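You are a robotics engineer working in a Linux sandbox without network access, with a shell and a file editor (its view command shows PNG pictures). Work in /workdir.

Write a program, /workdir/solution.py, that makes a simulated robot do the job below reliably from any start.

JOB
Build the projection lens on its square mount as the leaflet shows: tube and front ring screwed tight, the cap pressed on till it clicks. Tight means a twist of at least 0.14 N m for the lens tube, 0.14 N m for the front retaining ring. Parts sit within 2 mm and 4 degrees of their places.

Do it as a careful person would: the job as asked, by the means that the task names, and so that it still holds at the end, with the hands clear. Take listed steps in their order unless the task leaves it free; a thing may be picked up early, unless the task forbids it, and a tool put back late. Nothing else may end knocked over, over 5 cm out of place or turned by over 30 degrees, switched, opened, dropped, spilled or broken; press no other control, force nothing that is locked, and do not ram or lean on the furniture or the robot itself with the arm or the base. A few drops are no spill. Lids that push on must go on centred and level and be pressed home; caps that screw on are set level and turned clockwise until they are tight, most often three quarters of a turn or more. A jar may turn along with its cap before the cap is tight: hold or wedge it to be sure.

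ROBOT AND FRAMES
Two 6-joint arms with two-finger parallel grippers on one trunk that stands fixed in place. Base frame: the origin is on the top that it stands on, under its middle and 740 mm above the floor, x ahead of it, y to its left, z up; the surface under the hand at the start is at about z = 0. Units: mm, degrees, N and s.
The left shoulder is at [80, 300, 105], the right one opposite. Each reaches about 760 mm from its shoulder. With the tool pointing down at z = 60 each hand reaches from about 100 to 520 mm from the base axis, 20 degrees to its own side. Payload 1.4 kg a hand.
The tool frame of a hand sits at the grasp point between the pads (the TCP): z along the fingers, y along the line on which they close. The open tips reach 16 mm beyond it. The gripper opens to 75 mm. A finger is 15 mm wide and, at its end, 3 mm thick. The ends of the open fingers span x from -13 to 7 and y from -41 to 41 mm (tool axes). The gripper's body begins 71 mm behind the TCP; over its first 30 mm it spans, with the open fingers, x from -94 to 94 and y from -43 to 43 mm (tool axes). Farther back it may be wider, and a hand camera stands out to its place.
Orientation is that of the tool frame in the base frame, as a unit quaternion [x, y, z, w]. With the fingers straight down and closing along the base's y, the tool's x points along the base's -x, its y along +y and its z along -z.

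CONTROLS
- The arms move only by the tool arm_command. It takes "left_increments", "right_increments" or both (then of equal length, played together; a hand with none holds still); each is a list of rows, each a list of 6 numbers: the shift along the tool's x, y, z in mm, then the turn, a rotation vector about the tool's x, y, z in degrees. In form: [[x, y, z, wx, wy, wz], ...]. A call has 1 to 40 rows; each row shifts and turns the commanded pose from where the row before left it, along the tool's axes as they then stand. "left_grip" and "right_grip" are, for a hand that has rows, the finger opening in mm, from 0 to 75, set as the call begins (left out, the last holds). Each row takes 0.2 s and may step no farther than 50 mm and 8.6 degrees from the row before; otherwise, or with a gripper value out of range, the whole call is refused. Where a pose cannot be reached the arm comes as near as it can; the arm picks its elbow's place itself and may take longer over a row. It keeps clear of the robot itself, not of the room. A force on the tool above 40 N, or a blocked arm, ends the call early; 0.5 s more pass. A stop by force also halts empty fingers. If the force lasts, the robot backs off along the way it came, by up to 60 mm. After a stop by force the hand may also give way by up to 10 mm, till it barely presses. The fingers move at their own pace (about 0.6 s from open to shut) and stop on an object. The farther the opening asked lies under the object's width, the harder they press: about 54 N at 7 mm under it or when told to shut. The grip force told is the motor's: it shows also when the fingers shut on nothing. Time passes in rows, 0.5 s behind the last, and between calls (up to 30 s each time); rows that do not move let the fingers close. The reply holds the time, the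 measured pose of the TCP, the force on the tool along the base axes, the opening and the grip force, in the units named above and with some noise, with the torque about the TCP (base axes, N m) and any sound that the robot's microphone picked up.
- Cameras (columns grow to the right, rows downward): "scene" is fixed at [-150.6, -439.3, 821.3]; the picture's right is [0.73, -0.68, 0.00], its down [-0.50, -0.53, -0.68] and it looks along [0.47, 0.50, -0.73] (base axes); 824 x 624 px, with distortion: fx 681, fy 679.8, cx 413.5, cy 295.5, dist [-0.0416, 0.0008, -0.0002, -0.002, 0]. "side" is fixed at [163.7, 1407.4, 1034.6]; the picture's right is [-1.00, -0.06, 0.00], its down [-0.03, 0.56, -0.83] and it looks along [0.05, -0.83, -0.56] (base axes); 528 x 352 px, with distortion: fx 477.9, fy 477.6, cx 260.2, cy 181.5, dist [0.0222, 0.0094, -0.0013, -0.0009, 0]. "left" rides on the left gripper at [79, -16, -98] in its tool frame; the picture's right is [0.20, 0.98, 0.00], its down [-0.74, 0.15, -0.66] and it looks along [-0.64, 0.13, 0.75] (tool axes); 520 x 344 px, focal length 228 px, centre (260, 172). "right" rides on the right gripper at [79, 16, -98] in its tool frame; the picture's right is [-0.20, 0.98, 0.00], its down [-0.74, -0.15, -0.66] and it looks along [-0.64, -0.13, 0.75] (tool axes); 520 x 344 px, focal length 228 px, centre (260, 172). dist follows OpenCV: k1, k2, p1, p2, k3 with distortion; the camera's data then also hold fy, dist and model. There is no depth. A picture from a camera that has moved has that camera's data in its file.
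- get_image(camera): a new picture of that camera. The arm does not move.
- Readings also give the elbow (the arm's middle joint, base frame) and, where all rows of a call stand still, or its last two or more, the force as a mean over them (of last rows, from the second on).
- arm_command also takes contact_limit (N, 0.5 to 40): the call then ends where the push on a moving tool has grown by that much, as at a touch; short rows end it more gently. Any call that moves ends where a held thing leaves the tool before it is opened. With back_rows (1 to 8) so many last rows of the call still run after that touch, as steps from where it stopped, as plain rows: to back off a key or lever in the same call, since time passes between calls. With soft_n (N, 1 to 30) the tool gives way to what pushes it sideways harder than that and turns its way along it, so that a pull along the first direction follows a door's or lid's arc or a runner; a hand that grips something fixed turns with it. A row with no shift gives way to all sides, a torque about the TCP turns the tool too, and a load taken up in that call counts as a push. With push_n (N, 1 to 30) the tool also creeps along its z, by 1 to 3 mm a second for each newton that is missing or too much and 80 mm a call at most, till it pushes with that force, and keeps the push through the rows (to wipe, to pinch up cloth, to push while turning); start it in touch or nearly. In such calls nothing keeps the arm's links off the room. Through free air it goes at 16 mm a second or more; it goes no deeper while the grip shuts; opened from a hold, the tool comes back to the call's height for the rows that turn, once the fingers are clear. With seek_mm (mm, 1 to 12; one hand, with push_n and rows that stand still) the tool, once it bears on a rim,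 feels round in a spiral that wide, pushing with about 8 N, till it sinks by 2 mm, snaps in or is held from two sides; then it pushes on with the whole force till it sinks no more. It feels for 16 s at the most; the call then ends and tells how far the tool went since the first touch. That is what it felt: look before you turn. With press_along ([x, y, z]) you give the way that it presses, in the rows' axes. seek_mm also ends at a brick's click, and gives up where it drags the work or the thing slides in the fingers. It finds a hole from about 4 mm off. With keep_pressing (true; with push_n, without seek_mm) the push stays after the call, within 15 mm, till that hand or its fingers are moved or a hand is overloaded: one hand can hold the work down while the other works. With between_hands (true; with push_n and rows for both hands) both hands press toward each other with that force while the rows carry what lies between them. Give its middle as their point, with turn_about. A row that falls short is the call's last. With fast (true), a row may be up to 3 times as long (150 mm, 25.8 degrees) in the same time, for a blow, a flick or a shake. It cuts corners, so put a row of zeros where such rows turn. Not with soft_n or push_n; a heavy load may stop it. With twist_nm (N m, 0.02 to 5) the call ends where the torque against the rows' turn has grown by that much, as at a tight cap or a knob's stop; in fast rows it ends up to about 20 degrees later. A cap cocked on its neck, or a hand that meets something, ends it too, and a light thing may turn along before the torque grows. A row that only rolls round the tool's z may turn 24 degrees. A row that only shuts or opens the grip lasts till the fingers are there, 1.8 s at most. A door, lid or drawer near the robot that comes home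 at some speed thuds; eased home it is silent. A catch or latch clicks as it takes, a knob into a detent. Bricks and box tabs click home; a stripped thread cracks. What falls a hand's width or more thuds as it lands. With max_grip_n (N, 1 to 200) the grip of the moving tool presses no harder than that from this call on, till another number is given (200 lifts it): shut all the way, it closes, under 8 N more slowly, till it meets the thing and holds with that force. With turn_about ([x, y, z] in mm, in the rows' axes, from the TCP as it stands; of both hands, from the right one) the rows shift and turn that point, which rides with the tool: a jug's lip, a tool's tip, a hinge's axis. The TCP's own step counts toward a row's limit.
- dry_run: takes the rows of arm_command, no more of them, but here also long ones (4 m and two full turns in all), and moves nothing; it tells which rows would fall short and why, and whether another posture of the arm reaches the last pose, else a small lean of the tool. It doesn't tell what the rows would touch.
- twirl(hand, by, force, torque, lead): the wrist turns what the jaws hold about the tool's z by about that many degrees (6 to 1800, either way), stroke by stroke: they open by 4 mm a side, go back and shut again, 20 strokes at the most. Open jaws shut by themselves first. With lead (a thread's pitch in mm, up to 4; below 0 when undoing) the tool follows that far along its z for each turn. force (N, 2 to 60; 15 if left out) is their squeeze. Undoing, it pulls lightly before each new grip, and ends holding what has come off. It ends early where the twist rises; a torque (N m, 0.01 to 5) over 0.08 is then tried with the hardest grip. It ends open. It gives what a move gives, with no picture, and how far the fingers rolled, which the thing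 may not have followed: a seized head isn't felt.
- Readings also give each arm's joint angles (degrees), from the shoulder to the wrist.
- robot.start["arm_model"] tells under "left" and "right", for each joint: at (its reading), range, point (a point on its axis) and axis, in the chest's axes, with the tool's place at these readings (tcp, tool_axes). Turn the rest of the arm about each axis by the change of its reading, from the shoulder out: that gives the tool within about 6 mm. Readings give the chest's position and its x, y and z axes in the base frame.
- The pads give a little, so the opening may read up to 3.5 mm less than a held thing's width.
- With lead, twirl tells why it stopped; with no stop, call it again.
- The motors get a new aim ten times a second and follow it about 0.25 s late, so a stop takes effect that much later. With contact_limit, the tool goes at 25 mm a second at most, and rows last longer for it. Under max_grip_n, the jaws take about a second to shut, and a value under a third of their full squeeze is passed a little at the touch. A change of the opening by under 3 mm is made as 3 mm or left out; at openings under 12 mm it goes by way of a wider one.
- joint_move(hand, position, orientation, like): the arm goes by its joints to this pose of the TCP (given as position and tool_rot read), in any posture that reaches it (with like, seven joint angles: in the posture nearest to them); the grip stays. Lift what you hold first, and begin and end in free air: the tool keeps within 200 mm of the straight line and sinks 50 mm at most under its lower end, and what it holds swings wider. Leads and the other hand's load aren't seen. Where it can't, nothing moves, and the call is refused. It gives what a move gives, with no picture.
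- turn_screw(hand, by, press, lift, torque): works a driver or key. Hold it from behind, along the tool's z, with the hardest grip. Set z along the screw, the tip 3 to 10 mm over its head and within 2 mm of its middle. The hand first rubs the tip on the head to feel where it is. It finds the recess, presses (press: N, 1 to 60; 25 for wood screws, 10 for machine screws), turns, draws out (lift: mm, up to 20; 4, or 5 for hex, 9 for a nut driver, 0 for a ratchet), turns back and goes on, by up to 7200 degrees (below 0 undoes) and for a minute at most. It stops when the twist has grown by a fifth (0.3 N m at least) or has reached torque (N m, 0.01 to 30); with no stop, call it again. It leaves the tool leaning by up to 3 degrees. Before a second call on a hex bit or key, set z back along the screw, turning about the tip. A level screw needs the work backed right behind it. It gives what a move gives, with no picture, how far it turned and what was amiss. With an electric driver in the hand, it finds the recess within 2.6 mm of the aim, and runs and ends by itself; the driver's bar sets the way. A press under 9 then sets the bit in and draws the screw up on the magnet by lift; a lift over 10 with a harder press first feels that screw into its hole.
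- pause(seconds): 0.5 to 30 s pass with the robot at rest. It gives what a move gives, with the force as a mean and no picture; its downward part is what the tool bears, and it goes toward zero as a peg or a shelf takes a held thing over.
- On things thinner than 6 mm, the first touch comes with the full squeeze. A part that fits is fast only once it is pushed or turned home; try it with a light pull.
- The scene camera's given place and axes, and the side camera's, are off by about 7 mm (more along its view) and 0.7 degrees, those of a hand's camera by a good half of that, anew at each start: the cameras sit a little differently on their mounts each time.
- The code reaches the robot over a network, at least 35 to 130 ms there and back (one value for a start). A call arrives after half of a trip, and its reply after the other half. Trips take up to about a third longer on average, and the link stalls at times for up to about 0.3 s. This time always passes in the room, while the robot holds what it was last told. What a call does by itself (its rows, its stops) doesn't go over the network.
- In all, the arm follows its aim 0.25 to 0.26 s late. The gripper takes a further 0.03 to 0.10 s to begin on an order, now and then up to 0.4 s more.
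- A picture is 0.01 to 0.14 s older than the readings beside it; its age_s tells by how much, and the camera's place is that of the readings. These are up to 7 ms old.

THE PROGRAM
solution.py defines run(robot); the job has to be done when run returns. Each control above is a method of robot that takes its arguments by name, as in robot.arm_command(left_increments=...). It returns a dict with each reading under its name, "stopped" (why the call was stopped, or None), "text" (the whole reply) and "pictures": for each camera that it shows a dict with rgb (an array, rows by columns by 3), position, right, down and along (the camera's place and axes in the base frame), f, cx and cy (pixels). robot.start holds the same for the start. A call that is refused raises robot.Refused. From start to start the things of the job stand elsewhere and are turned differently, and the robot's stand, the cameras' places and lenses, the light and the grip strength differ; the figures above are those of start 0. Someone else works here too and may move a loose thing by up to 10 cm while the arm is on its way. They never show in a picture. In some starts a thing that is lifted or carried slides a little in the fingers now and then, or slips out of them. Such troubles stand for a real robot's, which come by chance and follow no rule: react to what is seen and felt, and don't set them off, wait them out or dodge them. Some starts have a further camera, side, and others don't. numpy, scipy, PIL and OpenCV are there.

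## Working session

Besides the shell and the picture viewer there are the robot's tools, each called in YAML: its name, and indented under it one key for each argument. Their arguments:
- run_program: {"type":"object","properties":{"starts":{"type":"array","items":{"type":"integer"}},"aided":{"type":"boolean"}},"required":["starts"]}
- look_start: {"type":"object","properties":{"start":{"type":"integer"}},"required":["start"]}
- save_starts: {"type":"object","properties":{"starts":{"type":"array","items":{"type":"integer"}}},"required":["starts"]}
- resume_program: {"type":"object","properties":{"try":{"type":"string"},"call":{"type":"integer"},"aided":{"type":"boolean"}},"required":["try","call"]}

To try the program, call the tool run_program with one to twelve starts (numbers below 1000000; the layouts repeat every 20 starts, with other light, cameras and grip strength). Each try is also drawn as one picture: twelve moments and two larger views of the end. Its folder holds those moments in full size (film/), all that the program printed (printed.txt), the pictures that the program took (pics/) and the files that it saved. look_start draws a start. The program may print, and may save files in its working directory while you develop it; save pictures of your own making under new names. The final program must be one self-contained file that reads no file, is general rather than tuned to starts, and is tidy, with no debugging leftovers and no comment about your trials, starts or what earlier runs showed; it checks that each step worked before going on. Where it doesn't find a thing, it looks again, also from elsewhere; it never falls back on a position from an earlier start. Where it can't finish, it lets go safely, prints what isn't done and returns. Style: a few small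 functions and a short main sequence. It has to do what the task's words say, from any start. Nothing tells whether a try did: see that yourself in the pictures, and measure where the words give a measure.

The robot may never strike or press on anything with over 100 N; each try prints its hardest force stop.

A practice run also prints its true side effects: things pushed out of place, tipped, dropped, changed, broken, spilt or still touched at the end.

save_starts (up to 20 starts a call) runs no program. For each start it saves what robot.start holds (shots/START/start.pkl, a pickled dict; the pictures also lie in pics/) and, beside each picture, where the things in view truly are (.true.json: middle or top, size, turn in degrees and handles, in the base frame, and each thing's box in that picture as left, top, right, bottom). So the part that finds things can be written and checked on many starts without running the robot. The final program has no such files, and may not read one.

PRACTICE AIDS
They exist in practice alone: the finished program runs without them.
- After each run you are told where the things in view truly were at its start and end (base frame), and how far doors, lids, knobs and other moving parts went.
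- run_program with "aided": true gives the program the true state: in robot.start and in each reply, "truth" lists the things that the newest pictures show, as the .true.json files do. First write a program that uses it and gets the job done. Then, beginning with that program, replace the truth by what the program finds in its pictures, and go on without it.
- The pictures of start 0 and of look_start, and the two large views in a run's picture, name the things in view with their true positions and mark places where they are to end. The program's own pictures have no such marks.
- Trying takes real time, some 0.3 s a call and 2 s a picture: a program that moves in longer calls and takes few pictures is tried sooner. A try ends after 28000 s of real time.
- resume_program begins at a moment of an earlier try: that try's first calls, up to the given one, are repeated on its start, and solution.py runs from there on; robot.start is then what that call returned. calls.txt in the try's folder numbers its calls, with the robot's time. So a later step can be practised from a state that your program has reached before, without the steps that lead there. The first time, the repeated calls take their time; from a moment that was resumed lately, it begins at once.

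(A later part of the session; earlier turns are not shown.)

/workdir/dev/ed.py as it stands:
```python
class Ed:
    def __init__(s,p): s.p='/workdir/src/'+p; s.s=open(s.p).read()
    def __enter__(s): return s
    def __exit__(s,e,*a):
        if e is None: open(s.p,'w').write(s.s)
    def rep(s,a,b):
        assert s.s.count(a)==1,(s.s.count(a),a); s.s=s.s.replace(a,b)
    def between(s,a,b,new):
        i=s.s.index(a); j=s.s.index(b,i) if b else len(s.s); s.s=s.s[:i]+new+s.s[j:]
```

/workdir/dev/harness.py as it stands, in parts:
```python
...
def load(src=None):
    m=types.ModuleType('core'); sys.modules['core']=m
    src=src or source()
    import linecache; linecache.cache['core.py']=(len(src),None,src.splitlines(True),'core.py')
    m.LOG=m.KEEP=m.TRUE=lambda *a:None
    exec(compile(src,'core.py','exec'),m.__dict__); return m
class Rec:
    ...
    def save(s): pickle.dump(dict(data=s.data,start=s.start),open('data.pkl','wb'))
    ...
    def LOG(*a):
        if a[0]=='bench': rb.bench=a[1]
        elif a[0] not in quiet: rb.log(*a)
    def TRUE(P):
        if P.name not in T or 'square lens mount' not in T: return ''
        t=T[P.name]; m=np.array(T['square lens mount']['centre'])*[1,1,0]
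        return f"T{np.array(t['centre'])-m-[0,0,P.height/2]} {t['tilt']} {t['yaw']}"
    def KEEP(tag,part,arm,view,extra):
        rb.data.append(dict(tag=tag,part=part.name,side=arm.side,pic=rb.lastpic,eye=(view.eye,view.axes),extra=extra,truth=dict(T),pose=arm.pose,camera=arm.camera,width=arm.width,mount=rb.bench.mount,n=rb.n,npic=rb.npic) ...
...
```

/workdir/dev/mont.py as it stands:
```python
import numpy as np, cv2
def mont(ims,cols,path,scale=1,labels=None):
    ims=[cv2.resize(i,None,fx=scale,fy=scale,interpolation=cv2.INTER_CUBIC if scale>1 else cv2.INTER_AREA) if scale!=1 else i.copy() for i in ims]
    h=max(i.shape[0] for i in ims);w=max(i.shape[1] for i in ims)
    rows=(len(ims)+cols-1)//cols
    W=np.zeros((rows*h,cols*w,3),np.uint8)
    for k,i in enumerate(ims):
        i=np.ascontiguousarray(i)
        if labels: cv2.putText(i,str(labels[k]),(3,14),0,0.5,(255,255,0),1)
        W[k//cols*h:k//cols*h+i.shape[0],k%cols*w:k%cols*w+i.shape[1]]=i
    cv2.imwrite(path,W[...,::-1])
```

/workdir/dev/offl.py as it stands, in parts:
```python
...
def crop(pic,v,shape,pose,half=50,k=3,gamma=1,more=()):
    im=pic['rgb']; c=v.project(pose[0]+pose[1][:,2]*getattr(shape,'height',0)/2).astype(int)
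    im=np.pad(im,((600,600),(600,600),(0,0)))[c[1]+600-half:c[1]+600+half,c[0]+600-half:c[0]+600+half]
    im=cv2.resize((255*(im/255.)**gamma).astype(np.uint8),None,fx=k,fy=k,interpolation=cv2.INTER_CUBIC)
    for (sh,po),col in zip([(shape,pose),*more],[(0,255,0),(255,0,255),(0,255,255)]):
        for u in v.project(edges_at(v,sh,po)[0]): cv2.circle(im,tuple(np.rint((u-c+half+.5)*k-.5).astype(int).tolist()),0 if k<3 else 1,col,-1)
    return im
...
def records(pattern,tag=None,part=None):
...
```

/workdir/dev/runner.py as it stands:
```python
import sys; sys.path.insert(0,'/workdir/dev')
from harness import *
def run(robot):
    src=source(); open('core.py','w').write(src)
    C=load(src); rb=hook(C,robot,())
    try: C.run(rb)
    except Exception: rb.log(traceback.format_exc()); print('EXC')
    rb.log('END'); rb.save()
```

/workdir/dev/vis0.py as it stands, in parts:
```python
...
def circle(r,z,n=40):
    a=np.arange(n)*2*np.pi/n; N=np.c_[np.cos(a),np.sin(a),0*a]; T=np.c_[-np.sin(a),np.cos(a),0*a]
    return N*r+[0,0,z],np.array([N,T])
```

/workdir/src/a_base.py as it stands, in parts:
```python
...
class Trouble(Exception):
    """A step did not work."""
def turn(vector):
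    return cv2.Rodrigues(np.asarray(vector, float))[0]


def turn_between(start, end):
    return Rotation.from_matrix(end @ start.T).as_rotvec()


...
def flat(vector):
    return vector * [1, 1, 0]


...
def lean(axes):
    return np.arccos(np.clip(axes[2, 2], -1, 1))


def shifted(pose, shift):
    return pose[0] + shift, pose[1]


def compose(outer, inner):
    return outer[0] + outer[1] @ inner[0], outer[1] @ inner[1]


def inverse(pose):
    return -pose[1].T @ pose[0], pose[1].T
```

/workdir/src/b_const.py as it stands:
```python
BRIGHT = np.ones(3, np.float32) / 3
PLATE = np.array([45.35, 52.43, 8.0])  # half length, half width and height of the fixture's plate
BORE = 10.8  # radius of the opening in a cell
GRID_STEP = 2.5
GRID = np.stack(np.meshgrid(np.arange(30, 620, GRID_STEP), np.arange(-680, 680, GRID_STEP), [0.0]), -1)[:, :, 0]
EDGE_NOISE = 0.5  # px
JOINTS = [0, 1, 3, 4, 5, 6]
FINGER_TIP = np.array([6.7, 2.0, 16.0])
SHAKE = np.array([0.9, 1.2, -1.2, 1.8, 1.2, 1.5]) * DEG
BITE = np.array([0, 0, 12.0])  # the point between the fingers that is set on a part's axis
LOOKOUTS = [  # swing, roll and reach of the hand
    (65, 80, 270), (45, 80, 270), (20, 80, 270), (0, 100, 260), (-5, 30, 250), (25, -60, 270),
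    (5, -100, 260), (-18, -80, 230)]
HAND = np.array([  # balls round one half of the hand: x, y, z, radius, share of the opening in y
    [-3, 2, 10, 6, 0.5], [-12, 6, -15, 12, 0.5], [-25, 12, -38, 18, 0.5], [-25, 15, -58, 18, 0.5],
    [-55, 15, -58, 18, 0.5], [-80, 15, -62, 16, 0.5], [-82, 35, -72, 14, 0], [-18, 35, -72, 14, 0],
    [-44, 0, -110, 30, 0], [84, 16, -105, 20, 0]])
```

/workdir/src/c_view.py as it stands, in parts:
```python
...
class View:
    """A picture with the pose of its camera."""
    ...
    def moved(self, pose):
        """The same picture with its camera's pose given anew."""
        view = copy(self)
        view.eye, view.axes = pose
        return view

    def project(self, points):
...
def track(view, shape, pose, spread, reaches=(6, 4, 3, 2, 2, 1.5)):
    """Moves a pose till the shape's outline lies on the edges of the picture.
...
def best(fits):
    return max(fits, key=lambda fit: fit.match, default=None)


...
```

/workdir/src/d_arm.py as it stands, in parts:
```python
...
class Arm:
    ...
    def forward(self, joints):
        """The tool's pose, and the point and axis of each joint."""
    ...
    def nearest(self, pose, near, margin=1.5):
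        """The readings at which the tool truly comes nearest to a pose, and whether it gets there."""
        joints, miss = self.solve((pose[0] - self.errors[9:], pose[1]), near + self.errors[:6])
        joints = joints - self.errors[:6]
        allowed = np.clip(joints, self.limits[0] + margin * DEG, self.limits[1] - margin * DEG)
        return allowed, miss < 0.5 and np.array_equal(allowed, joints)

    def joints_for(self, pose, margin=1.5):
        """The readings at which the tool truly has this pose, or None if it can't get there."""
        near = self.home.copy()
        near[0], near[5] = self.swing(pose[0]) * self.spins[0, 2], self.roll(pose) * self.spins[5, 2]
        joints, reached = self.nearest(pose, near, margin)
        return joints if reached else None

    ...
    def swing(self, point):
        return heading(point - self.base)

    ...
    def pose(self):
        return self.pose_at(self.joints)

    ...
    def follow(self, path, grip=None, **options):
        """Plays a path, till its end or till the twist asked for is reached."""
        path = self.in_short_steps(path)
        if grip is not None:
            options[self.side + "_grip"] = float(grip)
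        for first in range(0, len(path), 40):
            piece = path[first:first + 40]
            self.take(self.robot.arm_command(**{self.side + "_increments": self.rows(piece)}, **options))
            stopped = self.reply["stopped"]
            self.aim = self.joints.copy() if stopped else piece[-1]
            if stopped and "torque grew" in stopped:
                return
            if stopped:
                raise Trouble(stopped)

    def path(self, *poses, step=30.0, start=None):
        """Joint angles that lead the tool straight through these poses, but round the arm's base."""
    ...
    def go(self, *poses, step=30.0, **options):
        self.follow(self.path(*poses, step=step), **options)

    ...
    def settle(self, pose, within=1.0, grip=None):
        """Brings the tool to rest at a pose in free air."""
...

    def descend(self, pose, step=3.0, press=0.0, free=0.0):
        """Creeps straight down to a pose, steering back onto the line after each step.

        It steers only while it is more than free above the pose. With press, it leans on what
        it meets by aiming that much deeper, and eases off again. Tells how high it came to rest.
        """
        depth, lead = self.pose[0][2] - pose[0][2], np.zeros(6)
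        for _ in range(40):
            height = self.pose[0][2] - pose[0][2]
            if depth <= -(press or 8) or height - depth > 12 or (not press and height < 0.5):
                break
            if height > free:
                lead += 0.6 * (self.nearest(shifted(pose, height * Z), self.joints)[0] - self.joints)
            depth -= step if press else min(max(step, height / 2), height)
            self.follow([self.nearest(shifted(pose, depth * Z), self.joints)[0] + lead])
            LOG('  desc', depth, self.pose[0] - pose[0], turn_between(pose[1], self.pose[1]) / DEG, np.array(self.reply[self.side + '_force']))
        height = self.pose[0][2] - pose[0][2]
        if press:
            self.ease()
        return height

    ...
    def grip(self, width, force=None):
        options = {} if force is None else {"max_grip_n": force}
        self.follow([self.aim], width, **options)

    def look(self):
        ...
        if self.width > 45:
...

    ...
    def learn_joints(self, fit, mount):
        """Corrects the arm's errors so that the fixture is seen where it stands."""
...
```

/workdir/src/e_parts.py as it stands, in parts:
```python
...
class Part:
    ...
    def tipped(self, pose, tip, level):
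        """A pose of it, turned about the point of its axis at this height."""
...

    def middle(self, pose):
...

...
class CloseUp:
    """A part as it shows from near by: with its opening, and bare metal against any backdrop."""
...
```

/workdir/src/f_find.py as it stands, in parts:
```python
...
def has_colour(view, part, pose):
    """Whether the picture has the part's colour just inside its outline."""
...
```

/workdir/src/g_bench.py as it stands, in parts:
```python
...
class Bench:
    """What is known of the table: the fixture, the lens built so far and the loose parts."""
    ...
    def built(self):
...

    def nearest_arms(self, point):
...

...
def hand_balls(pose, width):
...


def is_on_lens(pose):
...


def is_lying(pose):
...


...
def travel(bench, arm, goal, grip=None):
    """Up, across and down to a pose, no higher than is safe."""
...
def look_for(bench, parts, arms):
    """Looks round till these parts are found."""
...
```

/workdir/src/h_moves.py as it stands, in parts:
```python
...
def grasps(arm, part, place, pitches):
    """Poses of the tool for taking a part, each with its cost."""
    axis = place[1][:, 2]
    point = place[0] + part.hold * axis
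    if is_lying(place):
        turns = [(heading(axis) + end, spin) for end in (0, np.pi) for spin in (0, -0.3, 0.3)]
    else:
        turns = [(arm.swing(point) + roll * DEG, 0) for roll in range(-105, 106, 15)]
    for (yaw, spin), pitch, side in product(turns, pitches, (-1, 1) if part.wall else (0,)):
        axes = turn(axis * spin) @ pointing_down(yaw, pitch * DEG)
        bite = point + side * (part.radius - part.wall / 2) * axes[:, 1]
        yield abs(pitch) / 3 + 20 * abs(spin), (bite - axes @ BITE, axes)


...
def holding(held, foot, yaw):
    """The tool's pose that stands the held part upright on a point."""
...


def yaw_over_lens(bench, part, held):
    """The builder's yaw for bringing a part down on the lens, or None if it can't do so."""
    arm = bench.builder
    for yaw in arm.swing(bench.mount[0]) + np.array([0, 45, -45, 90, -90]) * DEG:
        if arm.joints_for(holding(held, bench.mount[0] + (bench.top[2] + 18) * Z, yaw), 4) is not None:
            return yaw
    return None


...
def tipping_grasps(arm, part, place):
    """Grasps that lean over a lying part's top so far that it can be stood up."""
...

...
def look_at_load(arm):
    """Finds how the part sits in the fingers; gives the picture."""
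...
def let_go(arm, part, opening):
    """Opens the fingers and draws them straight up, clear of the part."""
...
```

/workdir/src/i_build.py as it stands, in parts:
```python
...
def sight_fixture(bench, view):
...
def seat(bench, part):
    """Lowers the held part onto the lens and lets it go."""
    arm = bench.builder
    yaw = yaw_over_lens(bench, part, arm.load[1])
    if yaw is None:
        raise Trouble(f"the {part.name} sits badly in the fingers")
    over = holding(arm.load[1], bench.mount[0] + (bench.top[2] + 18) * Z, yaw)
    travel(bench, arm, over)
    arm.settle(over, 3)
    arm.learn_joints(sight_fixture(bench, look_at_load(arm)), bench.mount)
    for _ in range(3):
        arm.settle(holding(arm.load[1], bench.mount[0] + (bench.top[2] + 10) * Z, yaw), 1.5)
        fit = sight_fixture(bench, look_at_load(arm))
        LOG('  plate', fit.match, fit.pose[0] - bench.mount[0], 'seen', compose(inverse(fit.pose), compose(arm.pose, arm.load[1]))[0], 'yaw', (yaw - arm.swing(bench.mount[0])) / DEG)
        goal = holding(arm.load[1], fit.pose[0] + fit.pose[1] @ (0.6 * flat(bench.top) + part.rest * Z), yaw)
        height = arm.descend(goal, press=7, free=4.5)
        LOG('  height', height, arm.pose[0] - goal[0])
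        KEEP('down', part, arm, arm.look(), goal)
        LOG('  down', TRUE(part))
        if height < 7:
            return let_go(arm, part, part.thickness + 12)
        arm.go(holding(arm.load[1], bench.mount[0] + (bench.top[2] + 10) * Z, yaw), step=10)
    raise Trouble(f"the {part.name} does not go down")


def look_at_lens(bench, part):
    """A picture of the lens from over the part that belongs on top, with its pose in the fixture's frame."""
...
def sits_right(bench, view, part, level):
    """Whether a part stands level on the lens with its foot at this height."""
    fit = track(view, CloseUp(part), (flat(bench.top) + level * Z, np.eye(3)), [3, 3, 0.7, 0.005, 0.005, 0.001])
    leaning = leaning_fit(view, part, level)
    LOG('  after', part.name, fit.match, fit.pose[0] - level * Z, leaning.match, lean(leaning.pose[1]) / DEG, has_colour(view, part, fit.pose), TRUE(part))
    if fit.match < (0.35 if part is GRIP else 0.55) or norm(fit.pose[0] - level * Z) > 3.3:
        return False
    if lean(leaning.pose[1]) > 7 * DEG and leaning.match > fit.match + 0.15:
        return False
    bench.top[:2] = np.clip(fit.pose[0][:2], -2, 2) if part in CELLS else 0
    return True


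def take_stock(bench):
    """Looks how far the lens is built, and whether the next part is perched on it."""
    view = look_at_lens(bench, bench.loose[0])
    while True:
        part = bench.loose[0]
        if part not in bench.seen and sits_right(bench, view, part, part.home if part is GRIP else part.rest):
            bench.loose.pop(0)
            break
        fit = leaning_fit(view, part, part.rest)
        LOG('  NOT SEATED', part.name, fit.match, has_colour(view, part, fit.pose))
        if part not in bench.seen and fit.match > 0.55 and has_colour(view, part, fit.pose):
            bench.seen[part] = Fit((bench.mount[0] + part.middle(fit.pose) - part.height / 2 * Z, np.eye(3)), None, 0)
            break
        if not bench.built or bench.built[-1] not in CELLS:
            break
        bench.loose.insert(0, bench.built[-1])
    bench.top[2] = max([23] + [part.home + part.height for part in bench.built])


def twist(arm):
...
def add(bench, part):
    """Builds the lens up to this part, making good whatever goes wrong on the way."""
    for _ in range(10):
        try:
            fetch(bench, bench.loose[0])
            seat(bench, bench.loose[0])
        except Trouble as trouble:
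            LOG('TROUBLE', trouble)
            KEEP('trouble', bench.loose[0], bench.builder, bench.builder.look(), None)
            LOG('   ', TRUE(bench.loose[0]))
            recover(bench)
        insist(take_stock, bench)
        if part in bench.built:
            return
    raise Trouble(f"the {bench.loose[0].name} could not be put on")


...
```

```bash
cd /workdir && grep lag runs/026_start1/log.txt | cut -d']' -f2-; python3 -c "
import pickle,glob,numpy as np
np.set_printoptions(suppress=True,precision=2)
R={}
for f in glob.glob('runs/026_*/data.pkl'):
    for r in pickle.load(open(f,'rb'))['data']:
        for k,v in r.items(): R.setdefault(k,[]).extend(v)
for k,v in R.items(): v=np.array(v); print(f'{k:16}',v.mean(0),np.sqrt((v**2).mean(0)),'max lat',np.sort(np.hypot(v[:,0],v[:,1]))[-3:])
"
```

```text
 lag [-0.08 -0.18  0.53 -0.35 -0.   -0.01]
 lag [ 0.12 -0.17  0.55 -0.31  0.22  0.26]
 lag [-0.1   0.77  0.19 -0.17 -0.18 -0.11]
 lag [-0.08 -0.2   0.1  -0.17 -0.17 -0.27]
 lag [-0.26  0.85  0.15 -0.11 -0.23 -0.1 ]
 lag [ 0.02  0.13  0.75 -0.8  -0.13 -0.05]
 lag [ 0.01  0.44  0.53 -0.39 -0.02 -0.04]
 lag [ 0.07  1.08  0.1  -0.06 -0.2   0.14]
 lag [ 0.04  0.51  0.86 -0.39 -0.03 -0.11]
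 lag [-0.07  0.69  0.47 -0.25 -0.15 -0.15]
28-14-0 r1       [-0.25  0.02  1.    0.28] [0.71 0.59 1.64 0.31] max lat [1.44 1.49 2.13]
28-14-0 r3       [-0.14 -0.01  0.48  0.38] [0.77 0.48 1.9  0.41] max lat [1.74 1.76 2.28]
28-18-9-0 r1     [0.07 0.07 1.13 0.29] [0.62 0.41 1.66 0.32] max lat [1.22 1.23 1.39]
28-18-9-0 r2     [-0.04  0.11  0.19  0.25] [0.67 0.51 1.37 0.3 ] max lat [1.48 1.66 1.74]
28-12-6-0 r1     [-0.04 -0.    0.44  0.27] [0.6  0.4  1.14 0.28] max lat [1.15 1.25 1.42]
28-18-9-0 g.7    [ 0.13 -0.01  0.97  0.27] [0.66 0.5  1.55 0.3 ] max lat [1.3  1.43 1.63]
old              [-0.08  0.07  2.1   0.2 ] [0.58 0.43 3.14 0.23] max lat [1.09 1.52 1.79]
```

```bash
cd /workdir && grep -h TEXT runs/025_*/log.txt | cut -d']' -f2- | sed 's/[0-9.]\+/N/g' | cut -c1-150 | sort | uniq -c | sort -rn | head; grep -c leant runs/02[345]_*/log.txt; grep -e plan -e travel -e leant runs/025_start1/log.txt | sed -n '/lens tube/,$p' | head -12 | cut -c1-170; ls runs/025_start1/film | head -20; sed -n 255,262p runs/025_start1/calls.txt | cut -c1-200
```

```text
     10  TEXT ['stopped in row N (right hand): the torque grew by the amount asked; the commanded pose is now the measured one']
      6  TEXT ['heard: snap']
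      5  TEXT ['left hand out of reach, approached as far as the arm can: row N (row N: joint N at its end (N is at the shoulder); short by N mm and N degrees
      3  TEXT ['stopped in row N (right hand): the held thing left the tool; the commanded pose is now the measured one']
      2  TEXT ['the right forearm leant on something, up to N N']
      2  TEXT ['stopped in row N (left hand): the torque grew by the amount asked; the commanded pose is now the measured one']
      1  TEXT ["right hand out of reach, approached as far as the arm can: row N (row N: the arm would meet the robot's body; short by N mm and N degrees)"]
runs/023_start0/log.txt:0
runs/024_start0/log.txt:0
runs/024_start13/log.txt:0
runs/024_start2/log.txt:0
runs/024_start5/log.txt:0
runs/025_start0/log.txt:0
runs/025_start1/log.txt:2
runs/025_start2/log.txt:0
runs/025_start3/log.txt:0
runs/025_start4/log.txt:0
runs/025_start6/log.txt:0
runs/025_start7/log.txt:0
runs/025_start8/log.txt:0
[241 p54 436s] plan lens tube right [ 231.93 -202.97   19.82] True roll 52.65 lean 47.0 [138.24  42.    36.2 ]
[241 p54 436s]   travel right 100 [ 221.56 -238.19   89.08]
[252 p55 459s]   travel right 91 [138.24  42.    50.2 ]
[259 p55 474s] TEXT ['the right forearm leant on something, up to 5 N']
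[260 p55 475s] TEXT ['the right forearm leant on something, up to 5 N']
[264 p55 483s] plan lens tube left [132.63  43.78  -0.19] False roll 15.0 lean 0.0 None
[264 p55 483s]   travel left 100 [132.63  43.93 102.81]
[275 p56 505s]   travel left 139 [320.78  22.02 133.88]
[310 p62 552s]   travel left 163 [182.31  40.54  44.07]
[323 p62 575s]   travel left 100 [320.78  20.95 124.5 ]
[464 p128 859s]   travel left 100 [320.78  20.95  76.  ]
[605 p194 1149s]   travel left 100 [320.78  20.95  76.  ]
00_0s.png
01_77s.png
02_142s.png
03_286s.png
04_556s.png
05_854s.png
06_1059s.png
07_1453s.png
08_1987s.png
09_2577s.png
10_2860s.png
11_3174s.png
255 471.1 s arm_command
256 472.0 s arm_command
257 472.8 s arm_command
258 473.6 s arm_command
259 474.4 s arm_command
260 475.3 s arm_command
261 476.3 s arm_command
262 478.4 s arm_command
```

View /workdir/start0/pics/000_side.png

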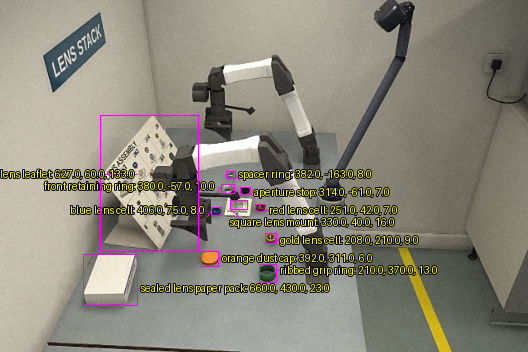

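```bash
cd /workdir && grep -B6 -A3 "meet the robot" runs/025_*/log.txt | cut -c1-230 | sed 's/.*start//' ; cat > solution.py <<'E'
from PIL import Image
def run(robot):
    r=robot.get_image(camera='scene'); Image.fromarray(r['pictures']['scene']['rgb']).save('/tmp/scene.png')
    r=robot.pause(seconds=.5); print(r['text'])
E
```

```text
3/log.txt-[438 p72 800s]   down T[ 0.  0. 66.] 2 -81.0
3/log.txt-[440 p72 803s]   travel right 100 [ 285.77 -151.04  134.5 ]
3/log.txt-[442 p73 804s]   after ribbed grip ring 0.59 [-0.56 -0.15 -0.46] 0.58 0.62 True T[ 0.  0. 29.] 0 -80.0
3/log.txt-[536 p73 804s] plan front retaining ring right [ 147.38 -331.33   -0.33] False roll -28.78 lean 20.0 [ 283.56 -407.04   21.28]
3/log.txt-[536 p73 804s]   travel right 100 [ 150.03 -334.46   58.95]
3/log.txt-[539 p74 819s]   look 0.95 [-1.42  1.65  1.74] [-0.    0.03  0.05] T[-137. -180.    0.] 0 -91.0
3/log.txt:[540 p74 820s] TEXT ["right hand out of reach, approached as far as the arm can: row 2 (row 2: the arm would meet the robot's body; short by 5.0 mm and 3.0 degrees)"]
3/log.txt-[542 p74 826s]   desc 11.07 [-0.34 -0.52 13.53] [-0.31  0.01 -0.21] [1.6 0.1 1.9]
3/log.txt-[543 p74 827s]   desc 4.3 [-0.52  0.25  6.71] [-0.03  0.25 -0.  ] [-0.9  2.2 -0.3]
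3/log.txt-[544 p74 828s]   desc -0.7 [ 0.41 -0.35  1.91] [-0.03  0.25 -0.  ] [0.3 0.9 2. ]
```

resume_program:
  try: "025_start1"
  call: 260

```text
start 1: the program ran to its end; ended at 477 s after 2 calls; force stops 0; side effects: ls tube is still touched; picture: runs/027_start1/film.png
truly, at the start (base frame, mm): blue lens cell middle [230.0, 81.0, 8.0], turned 81.0 degrees; spacer ring middle [414.0, -169.0, 8.0], turned -96.0 degrees; gold lens cell middle [167.0, -119.0, 9.0], turned -109.0 degrees; aperture stop middle [360.0, -36.0, 7.0], turned -2.0 degrees; red lens cell middle [201.0, -10.0, 7.0], turned 163.0 degrees; ribbed grip ring middle [393.0, 352.0, 13.0], turned 40.0 degrees; lens tube middle [238.0, -203.0, 23.0], turned -105.0 degrees; front retaining ring middle [251.0, -101.0, 10.0], turned -61.0 degrees; orange dust cap middle [293.0, 165.0, 6.0], turned -110.0 degrees; dust blower middle [665.0, -310.0, 66.0], turned -90.0 degrees; square lens mount middle [330.0, 40.0, 16.0], turned -90.0 degrees; sealed lens paper pack middle [660.0, 430.0, 23.0], turned -85.0 degrees; lens leaflet middle [610.0, 59.0, 133.0], turned -88.0 degrees
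truly, at the end (base frame, mm): blue lens cell middle [330.0, 40.0, 27.0], turned 89.0 degrees; spacer ring middle [330.0, 40.0, 38.0], turned -102.0 degrees; gold lens cell middle [330.0, 39.0, 50.0], turned -79.0 degrees; aperture stop middle [330.0, 39.0, 61.0], turned 16.0 degrees; red lens cell middle [330.0, 39.0, 71.0], turned -177.0 degrees; ribbed grip ring middle [393.0, 352.0, 13.0], turned 40.0 degrees; lens tube middle [149.0, 64.0, 39.0], turned -18.0 degrees; front retaining ring middle [251.0, -101.0, 10.0], turned -61.0 degrees; orange dust cap middle [293.0, 165.0, 6.0], turned -110.0 degrees; square lens mount middle [330.0, 40.0, 16.0], turned -90.0 degrees; sealed lens paper pack middle [660.0, 430.0, 23.0], turned -85.0 degrees
t: 476.8
left_position: [261.8, 370.7, 159.3]
left_tool_rot: [-0.131, 0.991, -0.019, 0.021]
left_force: [-0.4, -0.1, -0.5]
left_mean force: [-0.1, -0.39, -0.8]
left_torque: [0.06, -0.02, -0.02]
left_width: 74.9
left_grasp_force: 0.1
left_joint angles: [-20.3, -4.5, 0.0, 100.8, 81.8, 87.3, -5.2]
left_elbow: [60.2, 299.9, 367.8]
right_position: [146.5, 67.1, 45.9]
right_tool_rot: [0.152, 0.904, 0.098, -0.387]
right_force: [0.8, 1.0, -0.3]
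right_mean force: [0.68, 1.0, -0.18]
right_torque: [-0.01, -0.04, -0.02]
right_width: 41.8
right_grasp_force: 16.1
right_joint angles: [53.7, 36.6, 0.0, 95.0, 61.5, 44.3, 67.3]
right_elbow: [165.0, -157.0, 317.2]
chest position: [-0.0, 0.0, 105.0]
chest axes: [[1.0, 0.0, 0.0], [0.0, 1.0, 0.0], [0.0, 0.0, 1.0]]
```

```bash
cd /workdir && python3 -c "
from PIL import Image
im=Image.open('/tmp/scene.png'); im.crop((100,150,700,620)).resize((1200,940)).save('/tmp/m.png')"
```

```text
(no output)
```

View /tmp/m.png

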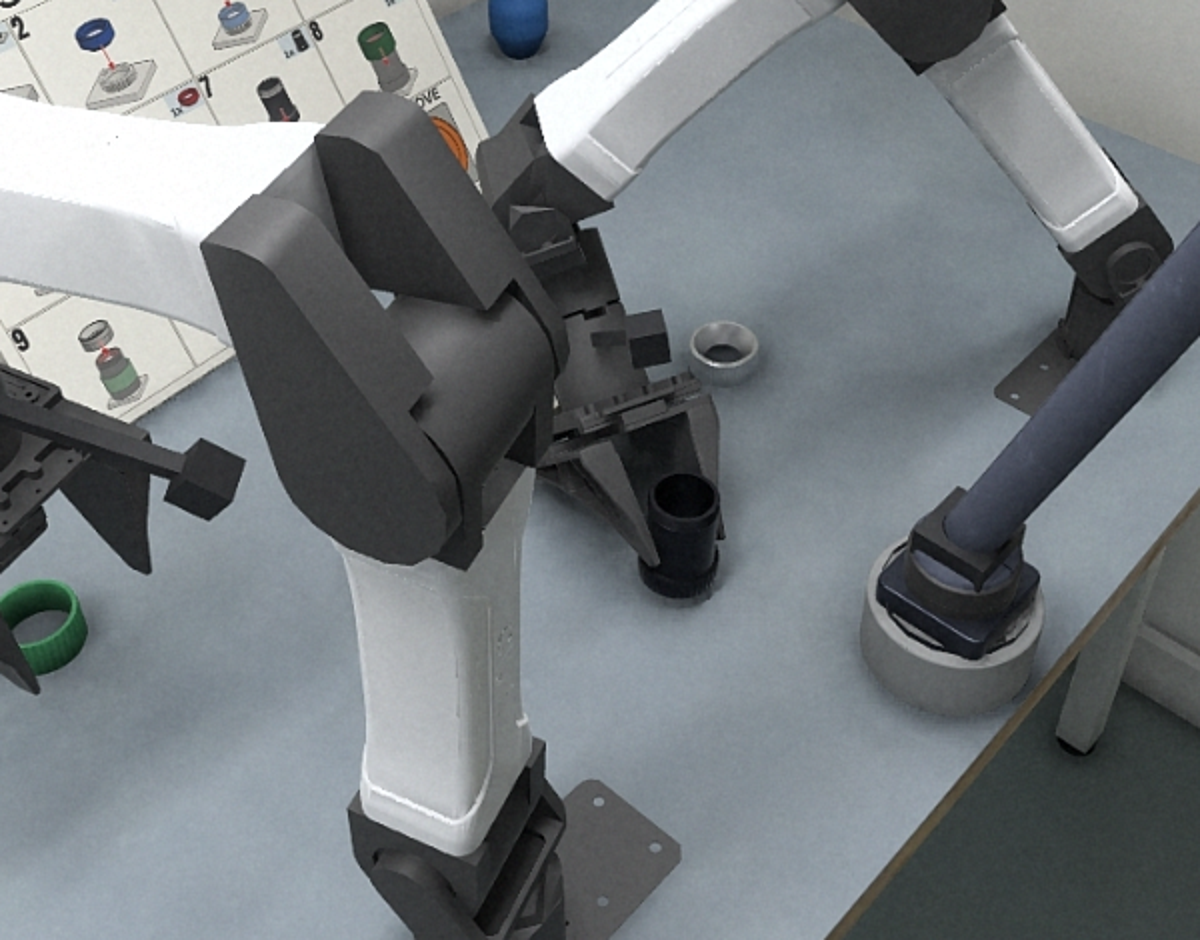

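```bash
cd /workdir && cat > /tmp/w.py <<'E'
import sys; sys.path.insert(0,'/workdir/dev')
from offl import *
class R: start=pickle.load(open('/workdir/shots/1/start.pkl','rb'))
B=Bench(R); A=B.arms[1]
q=np.radians([53.7, 36.6, 95.0, 61.5, 44.3, 67.3])
p,ax,pts,sp=A.forward(q)
print(p); print('base',pts); print('tool',(pts-p)@ax); print(sp@ax); print(A.limits/DEG)
print((np.array([330,40,78])-p)@ax)
im=R.start['pictures']['scene']; v=View(im); out=im['rgb'].copy()
for A in B.arms:
    p,ax,pts,sp=A.forward(A.joints)
    c,r=hand_balls((p,ax),75)
    for cc,rr in list(zip(c,r))+[(x,3) for x in pts]:
        u=v.project(cc); k=v.focal[0]/((cc-v.eye)@v.axes[:,2]); cv2.circle(out,tuple(u.astype(int).tolist()),max(1,int(rr*k)),(255,0,0) if rr!=3 else (0,255,0),1)
mont([out[30:330,120:400],out[130:430,470:750]],2,'/tmp/m.png',2.6)
E
python3 /tmp/w.py
```

```text
[146.98  67.17  46.03]
base [[  60.   -300.     64.1 ]
 [  71.81 -283.86  105.  ]
 [ 164.95 -157.04  316.98]
 [ 297.06   22.79  199.15]
 [ 309.9    40.25  118.1 ]
 [ 263.5    19.62  103.07]]
tool [[  -3.08 -372.51  -62.74]
 [  22.29 -350.82  -93.7 ]
 [ 141.53 -186.85 -262.79]
 [   4.96   20.53 -217.93]
 [ -59.16   36.49 -166.22]
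 [ -43.93   -0.   -131.  ]]
[[ 0.73  0.06 -0.68]
 [ 0.64  0.27  0.72]
 [ 0.64  0.27  0.72]
 [ 0.64  0.27  0.72]
 [ 0.39 -0.92 -0.  ]
 [ 0.   -0.    1.  ]]
[[-148.  -88.    2.  -88.    2. -118.]
 [ 173.  118.  175.   88.  178.  118.]]
[-101.63   40.92 -152.49]
```

View /tmp/m.png

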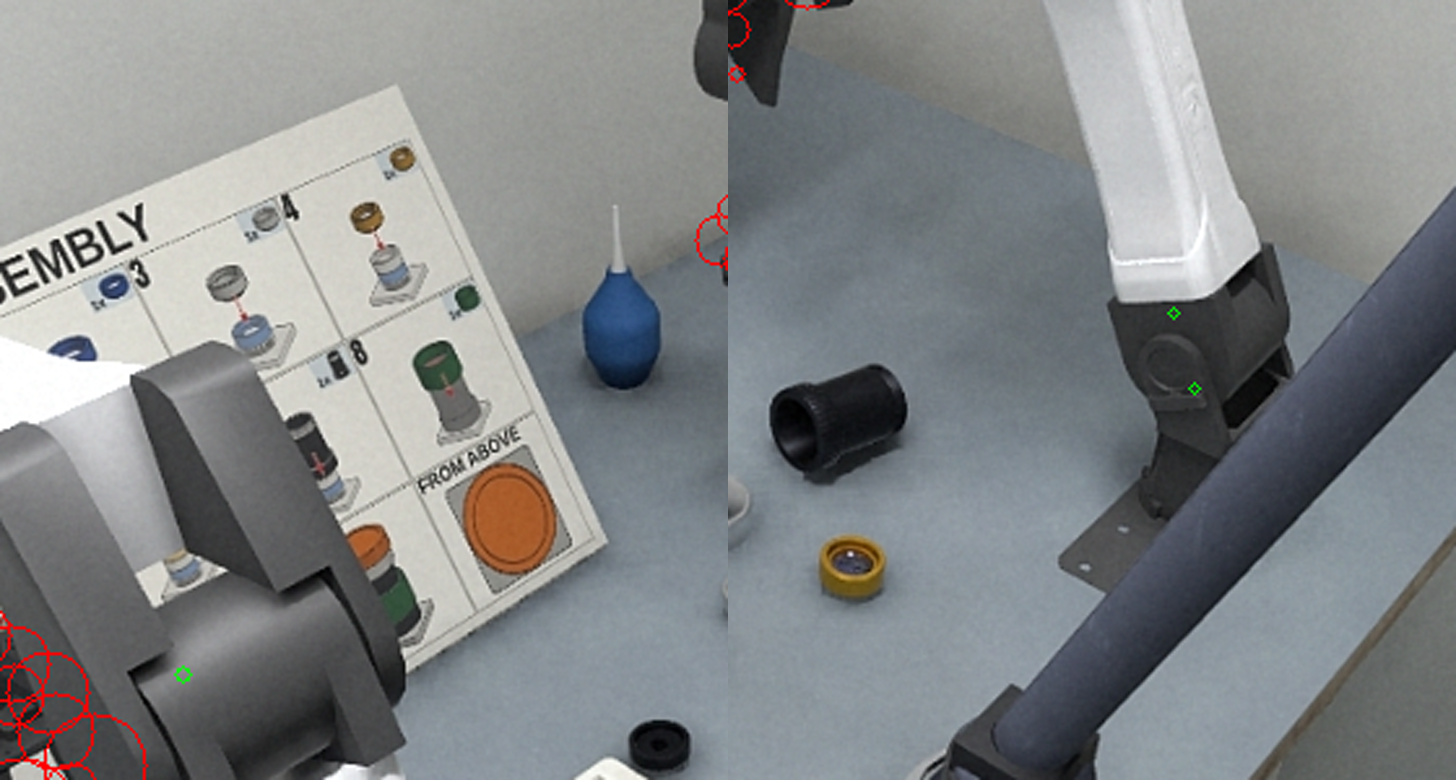

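```bash
cd /workdir && cat > /tmp/e.py <<'E'
import sys; sys.path.insert(0,'/workdir/dev')
from ed import Ed
with Ed('b_const.py') as e:
    e.rep("[-44, 0, -110, 30, 0], [84,","[-44, 0, -110, 30, 0], [-44, 0, -168, 72, 0], [84,")
with Ed('d_arm.py') as e:
    e.rep('''            self.aim = self.joints.copy() if stopped else piece[-1]
''','''            self.aim = self.joints.copy() if stopped or "out of reach" in self.reply["text"] else piece[-1]
''')
    e.between('''    def descend(self''','''            LOG('  desc\'''','''    def descend(self, pose, step=3.0, press=0.0, free=0.0):
        """Creeps straight down to a pose, steering back onto the line after each step.

        Less than free above the pose, where something may guide it, it steers only when it is
        well off. With press, it leans on what it meets by aiming that much deeper, and eases off
        again. Tells how high it came to rest.
        """
        depth, lead = self.pose[0][2] - pose[0][2], np.zeros(6)
        for _ in range(40):
            height, off = self.pose[0][2] - pose[0][2], norm(flat(self.pose[0] - pose[0]))
            if depth <= -(press or 8) or height - depth > 12 or (not press and height < 0.5):
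                break
            if off > 12:
                raise Trouble("the hand is pushed aside")
            if height > free or off > 1.3:
                lead += 0.6 * (self.nearest(shifted(pose, height * Z), self.joints)[0] - self.joints)
            depth -= step if press else min(max(step, height / 2), height)
            self.follow([np.clip(self.nearest(shifted(pose, depth * Z), self.joints)[0] + lead, *self.limits)])
''')
with Ed('h_moves.py') as e:
    e.rep('''def grasps(arm, part, place, pitches):
    """Poses of the tool for taking a part, each with its cost."""
    axis = place[1][:, 2]
    point = place[0] + part.hold * axis
''','''def grasps(arm, part, place, pitches, farther=0):
    """Poses of the tool for taking a part, each with its cost."""
    axis = place[1][:, 2]
    point = place[0] + (part.hold + farther) * axis
''')
    e.rep('''        options = tipping_grasps(arm, part, place) if tipping else grasps(arm, part, place, (0, -10, 10, -20, 20, -30))
''','''        options = (tipping_grasps(arm, part, place) if tipping else
                   grasps(arm, part, place, (0, -10, 10, -20, 20, -30), 8 * is_lying(place)))
''')
    e.rep("arm.grip(0, 10 if part.wall else 20)","arm.grip(0, 10 if part.wall else 35 if part is TUBE else 20)")
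    e.between('''def yaw_over_lens''','''def free_spots''','''def yaw_over_lens(bench, part, held):
    """The builder's yaw for bringing a part down on the lens, or None if it can't do so."""
    arm = bench.builder
    for yaw in arm.swing(bench.mount[0]) + np.array([0, 45, -45, 90, -90]) * DEG:
        high, low = (holding(held, bench.mount[0] + level * Z, yaw) for level in (bench.top[2] + 18, part.rest - 8))
        if arm.joints_for(high, 4) is not None and arm.joints_for(low, 4) is not None:
            return yaw
    return None


''')
with Ed('i_build.py') as e:
    e.between('def seat(bench','def look_at_lens','''def line_up(bench, part):
    """Holds a part just over the lens; gives the fixture's pose as the hand's camera sees it, and the yaw."""
    arm = bench.builder
    for tries, lift in enumerate((18, 10, 10, 10)):
        yaw = yaw_over_lens(bench, part, arm.load[1])
        if yaw is None:
            break
        over = holding(arm.load[1], bench.mount[0] + (bench.top[2] + lift) * Z, yaw)
        if norm(flat(arm.pose[0] - over[0])) > 12 or norm(turn_between(arm.pose[1], over[1])) > 8 * DEG:
            travel(bench, arm, over)
        arm.settle(over, 1.5 if tries else 3)
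        fit = sight_fixture(bench, look_at_load(arm))
        foot, axes = compose(inverse(fit.pose), compose(arm.pose, arm.load[1]))
        if tries and norm(foot[:2]) < 3.5 and lean(axes) < 4 * DEG:
            LOG('  plate', fit.match, fit.pose[0] - bench.mount[0], 'seen', foot, 'yaw', (yaw - arm.swing(bench.mount[0])) / DEG)
            return fit.pose, yaw
        arm.learn_joints(fit, bench.mount)
    raise Trouble(f"the {part.name} sits badly in the fingers")


def seat(bench, part):
    """Lowers the held part onto the lens and lets it go; where it catches, tries again a little aside."""
    arm = bench.builder
    for aside in (0 * X, X, Y, -X, -Y):
        fixture, yaw = line_up(bench, part)
        spot = (1 if part is TUBE else 0.7) * flat(bench.top) + 1.3 * aside + part.rest * Z
        goal = holding(arm.load[1], fixture[0] + fixture[1] @ spot, yaw)
        height = arm.descend(goal, press=7, free=4.5)
        LOG('  height', height, arm.pose[0] - goal[0])
        KEEP('down', part, arm, arm.look(), goal)
        LOG('  down', TRUE(part))
        if height < max(7, bench.top[2] - part.rest - 9):
            return let_go(arm, part, part.thickness + 12)
        arm.go(shifted(arm.pose, 14 * Z), step=5)
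    raise Trouble(f"the {part.name} does not go down")


''')
    e.between('def leaning_fit','def twist(arm','''def fit_on_lens(view, part, level, spots, tips):
    """The best fit of a part on the lens, from these spots and leaning these ways."""
    spread = [3, 3, 1, *[0.15 if len(tips) > 1 else 0.005] * 2, 0.001]
    poses = [part.tipped((spot + (level + 12 * norm(tip)) * Z, np.eye(3)), tip, part.height / 2)
             for spot, tip in product(spots, tips)]
    return best(track(view, CloseUp(part), pose, spread, (4, 3, 2, 2, 1.5)) for pose in poses)


def sits_right(bench, view, part, level):
    """Whether a part stands level on the lens with its foot at this height."""
    fit = fit_on_lens(view, part, level, flat(bench.top) + 1.5 * AROUND, [0 * X])
    leaning = fit_on_lens(view, part, level, [flat(bench.top)], 0.2 * AROUND)
    LOG('  after', part.name, fit.match, fit.pose[0] - level * Z, leaning.match, lean(leaning.pose[1]) / DEG, has_colour(view, part, fit.pose), TRUE(part))
    if fit.match < (0.35 if part is GRIP else 0.6) or norm(fit.pose[0] - level * Z) > 3.3:
        return False
    if lean(leaning.pose[1]) > 7 * DEG and leaning.match > fit.match + 0.15:
        return False
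    bench.top[:2] = np.clip(fit.pose[0][:2], -2, 2) if part in CELLS else 0
    return True


def track_down(bench, view, part):
    """Finds a part that is not in its place: perched on the lens, or else on the table."""
    levels = np.arange(part.home + 2, bench.top[2] + 2, 8)[:1 if part in CELLS else None]
    fit = best(fit_on_lens(view, part, level, 6 * AROUND, 0.2 * AROUND) for level in levels)
    LOG('  NOT SEATED', part.name, fit.match, fit.pose[0], lean(fit.pose[1]) / DEG)
    if fit.match < 0.65:
        look_for(bench, [part], bench.nearest_arms(bench.mount[0]))
    if part not in bench.seen:
        bench.seen[part] = Fit((bench.mount[0] + part.middle(fit.pose) - part.height / 2 * Z, np.eye(3)), None, 0)


def take_stock(bench):
    """Looks how far the lens is built, and where the parts are that should be on it."""
    view = look_at_lens(bench, bench.loose[0])
    while True:
        part = bench.loose[0]
        if part not in bench.seen:
            if sits_right(bench, view, part, part.home if part is GRIP else part.rest):
                bench.loose.pop(0)
                break
            track_down(bench, view, part)
        if is_on_lens(bench.seen[part].pose) or not bench.built or bench.built[-1] not in CELLS:
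            break
        bench.loose.insert(0, bench.built[-1])
    bench.top[2] = max([23] + [part.home + part.height for part in bench.built])


''')
with Ed('b_const.py') as e:
    e.rep("GRID_STEP = 2.5\n","AROUND = np.array([0 * X] + [turn(Z * way * DEG) @ X for way in range(0, 360, 60)])\nGRID_STEP = 2.5\n")
E
python3 /tmp/e.py; cp dev/runner.py solution.py; cat > /tmp/m.py <<'E'
import sys; sys.path.insert(0,'/workdir/dev')
from offl import *
import time
for P in PARTS:
    S=[];U=[]
    for k,d in enumerate(records('02[45]_*','after',P)):
        v=d['view']; v=v.moved(compose(inverse(d['extra']),(v.eye,v.axes)))
        lv=P.rest if abs(d['foot'][2]-P.rest)<abs(d['foot'][2]-P.home) else P.home
        if d['run'] in('025/1','025/8') and d['n']>400: continue
        t=time.time()
        f=fit_on_lens(v,P,lv,1.5*AROUND,[0*X]); g=fit_on_lens(v,P,lv,[0*X],.2*AROUND)
        if d['tilt']<2 and abs(d['foot'][2]-lv)<1.2: S.append([f.match,norm(f.pose[0]-lv*Z),g.match-f.match,lean(g.pose[1])/DEG])
        else:
            h=fit_on_lens(v,P,lv+2,6*AROUND,.2*AROUND)
            print('   ',P.name[:6],d['run'],d['foot'],d['tilt'],f"| {f.match:.2f} off {norm(f.pose[0]-lv*Z):.1f} | lean {g.match:.2f} {lean(g.pose[1])/DEG:.0f} | perch {h.match:.2f} {P.middle(h.pose)-Z*P.height/2} {time.time()-t:.1f}s")
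    S=np.array(S); print(P.name[:6],len(S),'min',S.min(0),'max',S.max(0))
E
python3 /tmp/m.py
```

```text
    blue l 024/2 [ 3.   2.  21.5] 17 | 0.60 off 4.7 | lean 0.85 8 | perch 0.89 [ 2.79  1.38 23.68] 0.3s
blue l 11 min [0.28 0.34 0.   1.44] max [ 0.99  1.67  0.14 15.23]
    spacer 024/2 [ 0.  0. 32.] 12 | 0.55 off 0.8 | lean 0.80 12 | perch 0.79 [ 0.44 -0.48 32.19] 0.4s
    spacer 025/1 [ 1. -1. 32.] 8 | 0.77 off 1.9 | lean 0.81 2 | perch 0.78 [ 0.81 -1.36 31.66] 0.4s
    spacer 025/3 [ 2.  1. 33.] 12 | 0.67 off 3.5 | lean 0.84 8 | perch 0.82 [ 2.19  0.83 32.55] 0.4s
    spacer 025/8 [ 1. -1. 33.] 9 | 0.72 off 2.0 | lean 0.85 7 | perch 0.84 [ 1.27 -1.04 32.23] 0.4s
spacer 9 min [ 0.72  0.39 -0.01  0.14] max [0.86 1.4  0.01 1.84]
    gold l 024/2 [ 4.  -1.  44.5] 13 | 0.34 off 2.1 | lean 0.60 14 | perch 0.70 [ 1.99 -1.41 48.21] 0.3s
    gold l 025/2 [-34.  183.    0.5] 0 | 0.27 off 3.3 | lean 0.30 16 | perch 0.46 [-5.54 -2.61 44.13] 0.4s
    gold l 025/2 [-33.  179.    0.5] 0 | 0.28 off 3.2 | lean 0.32 19 | perch 0.47 [-5.15 -3.24 43.8 ] 0.4s
gold l 10 min [ 0.86  0.4  -0.01  1.13] max [0.98 2.36 0.07 3.11]
    apertu 024/2 [ 1.   0.  57.5] 10 | 0.63 off 3.4 | lean 0.93 12 | perch 0.91 [ 0.55 -1.05 60.42] 0.3s
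    apertu 025/8 [ 1.   0.  57.5] 9 | 0.71 off 3.2 | lean 0.84 11 | perch 0.82 [ 1.24 -0.4  57.93] 0.4s
apertu 9 min [ 0.9   0.89 -0.02  0.2 ] max [0.98 1.81 0.04 4.55]
    red le 024/2 [ 3. -1. 67.] 15 | 0.60 off 5.4 | lean 0.74 11 | perch 0.77 [ 3.53 -0.86 68.88] 0.3s
red le 9 min [ 0.69  0.67 -0.03  2.15] max [0.82 2.26 0.04 5.03]
    lens t 025/0 [  36.  -370.    -8.5] 94 | 0.19 off 4.4 | lean 0.43 17 | perch 0.41 [-1.11  3.5  19.37] 0.5s
    lens t 025/1 [-144.    29.     0.5] 0 | 0.18 off 2.4 | lean 0.32 12 | perch 0.40 [ 3.57 -8.53 19.61] 0.5s
    lens t 025/2 [  -8.  -333.    -8.5] 94 | 0.27 off 3.1 | lean 0.39 17 | perch 0.40 [ 0.   -7.06 20.14] 0.5s
lens t 16 min [ 0.88  0.43 -0.04  0.2 ] max [0.96 3.25 0.02 1.29]
ribbed 8 min [ 0.49  0.85 -0.03  0.25] max [ 0.61  2.1   0.05 11.57]
front  16 min [ 0.69  0.34 -0.06  0.86] max [ 0.9   1.69  0.06 13.19]
orange 16 min [ 0.93  0.07 -0.03  0.47] max [1.   1.46 0.02 3.85]
```

```bash
cd /workdir && cat > /tmp/e.py <<'E'
import sys; sys.path.insert(0,'/workdir/dev')
from ed import Ed
with Ed('i_build.py') as e:
    e.rep("norm(fit.pose[0] - level * Z) > 3.3:","norm(fit.pose[0] - level * Z) > (3.2 if part in CELLS else 5):")
    e.rep("if lean(leaning.pose[1]) > 7 * DEG and leaning.match > fit.match + 0.15:","if lean(leaning.pose[1]) > 6 * DEG and leaning.match > fit.match + 0.11:")
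    e.rep("    for _ in range(10):\n        try:\n            fetch","    for _ in range(6):\n        try:\n            fetch")
E
python3 /tmp/e.py; timeout 550 python3 dev/plan20.py 2>&1 | tail -25 | cut -c1-200
```

```text
0 blu:l30/-10 | spa:r-15/0>(205,-30)6/0 l0/0 | gol:l0/0 | ape:l30/0 | red:l-105/0 | len:r-86/47>(205,-30)-100/47 l0/-0@90 | rib:l-7/0@-45 | fro:l15/-10 | ora:l0/0@90 0.9s
1 blu:l0/0 | spa:r75/0>(130,45)-3/0 l15/0 | gol:l0/0 | ape:l-45/0 | red:l0/0 | len:r48/47>(130,70)-118/47 l0/-0@90 | rib:l42/0@45 | fro:l-45/0@45 | ora:l15/0@90 1.0s
2 blu:r-15/0 | spa:r30/0 | gol:l0/0>(180,20)-5/0 r0/0 | ape:r30/0 | red:r45/0 | len:r9/47>(255,-505)-92/47 r0/-0 | rib:r-12/0 | fro:r0/0 | ora:r30/0 0.8s
3 blu:r0/0 | spa:r0/0 | gol:r75/0 | ape:r0/0 | red:l15/-30>(180,20)8/-30 r0/-0 | len:r-49/47>(305,-530)-95/47 r0/0 | rib:r3/0 | fro:r0/0 | ora:r15/0 0.8s
4 blu:l15/0>(180,45)-9/0 r0/0 | spa:r-105/0 | gol:r0/0 | ape:r90/0 | red:r0/0 | len:r-56/17>(354,-485)-103/17 r78/47>(330,-480)-105/47 r0/0 | rib:r74/0 | fro:r0/0 | ora:r0/0 1.2s
5 blu:r0/-10 | spa:r0/0 | gol:r75/0 | ape:r0/0 | red:l0/0>(180,45)-5/0 r0/0 | len:r12/30>(364,-482)86/30 r85/41>(355,-480)12/-53 r0/0 | rib:l-58/0>(230,20)7/0 r4/0 | fro:r0/0 | ora:r105/10@90 2.4s
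6 blu:r0/0 | spa:r-105/0 | gol:r0/0 | ape:r-30/-10 | red:r0/0 | len:r-62/0>(314,-457)85/0 r85/41>(305,-455)-8/-53 r0/0 | rib:l-74/0>(255,-5)1/0 r4/0 | fro:r-105/0 | ora:r105/10@90 1.7s
7 blu:r15/0 | spa:r-105/0 | gol:r30/0 | ape:r0/0 | red:l0/0>(180,45)4/0 r0/0 | len:r70/47>(380,-405)-100/47 r0/0 | rib:l-43/0>(230,20)-8/0 r4/0 | fro:r105/0 | ora:r45/0 1.8s
8 blu:l0/0 | spa:l-15/-10 | gol:l15/0 | ape:l0/0 | red:r-30/-30>(205,-30)-7/-30 l0/0 | len:r-72/47>(155,-55)-87/47 l0/0@90 | rib:l4/0@-45 | fro:l-105/10@90 | ora:l0/0@90 1.2s
9 blu:l0/0 | spa:r60/0>(155,-55)-7/0 l0/0 | gol:l-60/0 | ape:r-30/-30>(205,20)-1/-30 l0/-0 | red:l0/0 | len:r37/0>(325,-249)-83/0 r-83/41>(155,-55)-9/-53 l0/0@90 | rib:l4/0@-45 | fro:l0/0@45 | ora:l-1
10 blu:l0/0 | spa:r0/0>(155,-30)-5/0 l0/0 | gol:l105/0 | ape:l30/-10 | red:l-105/0 | len:r77/0>(350,-361)85/0 r85/41>(130,-55)6/-53 l-0/-0@90 | rib:l7/0@-45 | fro:l0/0@45 | ora:l15/0@90 1.1s
11 blu:l30/0 | spa:l0/-10 | gol:l0/0 | ape:l-105/0 | red:l0/0 | len:r0/0>(205,-30)6/0 l0/0@90 | rib:l42/0@45 | fro:l0/-10 | ora:l0/0@90 0.8s
12 blu:l0/0 | spa:l-105/10 | gol:l0/0 | ape:l-90/0 | red:l-30/0 | len:r-15/-30>(155,-55)-4/-30 l0/0 | rib:l-4/0 | fro:l0/0 | ora:l45/0 1.0s
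13 blu:r-105/0 | spa:r75/0 | gol:l0/-30>(180,45)-3/-30 r0/-0 | ape:r30/-10 | red:r-105/10@90 | len:r-41/0>(310,-299)-92/0 r-92/41>(330,-305)1/-53 r0/0@90 | rib:l-74/0>(155,45)6/0 r4/0@-45 | fro:r0/0 |
14 blu:l0/0 | spa:r-30/-30>(205,-30)-3/-30 l0/-0 | gol:l-30/0 | ape:l0/0 | red:l-75/0 | len:r82/41>(205,-30)-2/-53 l0/-0@90 | rib:l-7/0@-45 | fro:r0/0>(155,-55)3/0 l0/0@45 | ora:l-75/0@90 1.2s
15 blu:l0/0 | spa:r60/0>(205,20)-6/0 l0/0 | gol:r45/0>(205,20)-8/0 l0/0 | ape:l-30/-10 | red:l0/0 | len:r15/47>(130,-30)-114/47 l0/-0@90 | rib:l6/0@-45 | fro:l0/0@45 | ora:l0/0@90 1.6s
16 blu:r0/0 | spa:r0/0 | gol:l0/0>(130,45)10/0 r0/0 | ape:r-90/0 | red:r-60/0 | len:r92/41>(280,-405)6/-53 r0/-0 | rib:l-6/0>(180,70)-3/0 r3/0 | fro:r0/0 | ora:r60/0 1.8s
17 blu:r105/10@45 | spa:r90/0 | gol:r0/0 | ape:r0/0 | red:r0/0 | len:r0/0@90 | rib:l4/0>(180,45)-9/0 r4/0@-45 | fro:r-105/0 | ora:l-75/0>(205,20)15/0 r0/0@45 2.1s
18 blu:r-105/10@45 | spa:r30/0 | gol:r15/0 | ape:r30/0 | red:r-45/-10 | len:r75/47>(330,-280)94/47 r0/0@90 | rib:l42/0>(155,45)-17/0 r4/0@-45 | fro:r0/0 | ora:l0/0>(155,45)-13/0 r0/0@45 2.2s
19 blu:r0/0 | spa:r0/0 | gol:r15/10 | ape:r-30/-10 | red:r0/0 | len:r0/0 | rib:r-12/0 | fro:r15/0 | ora:r75/0 0.1s
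```

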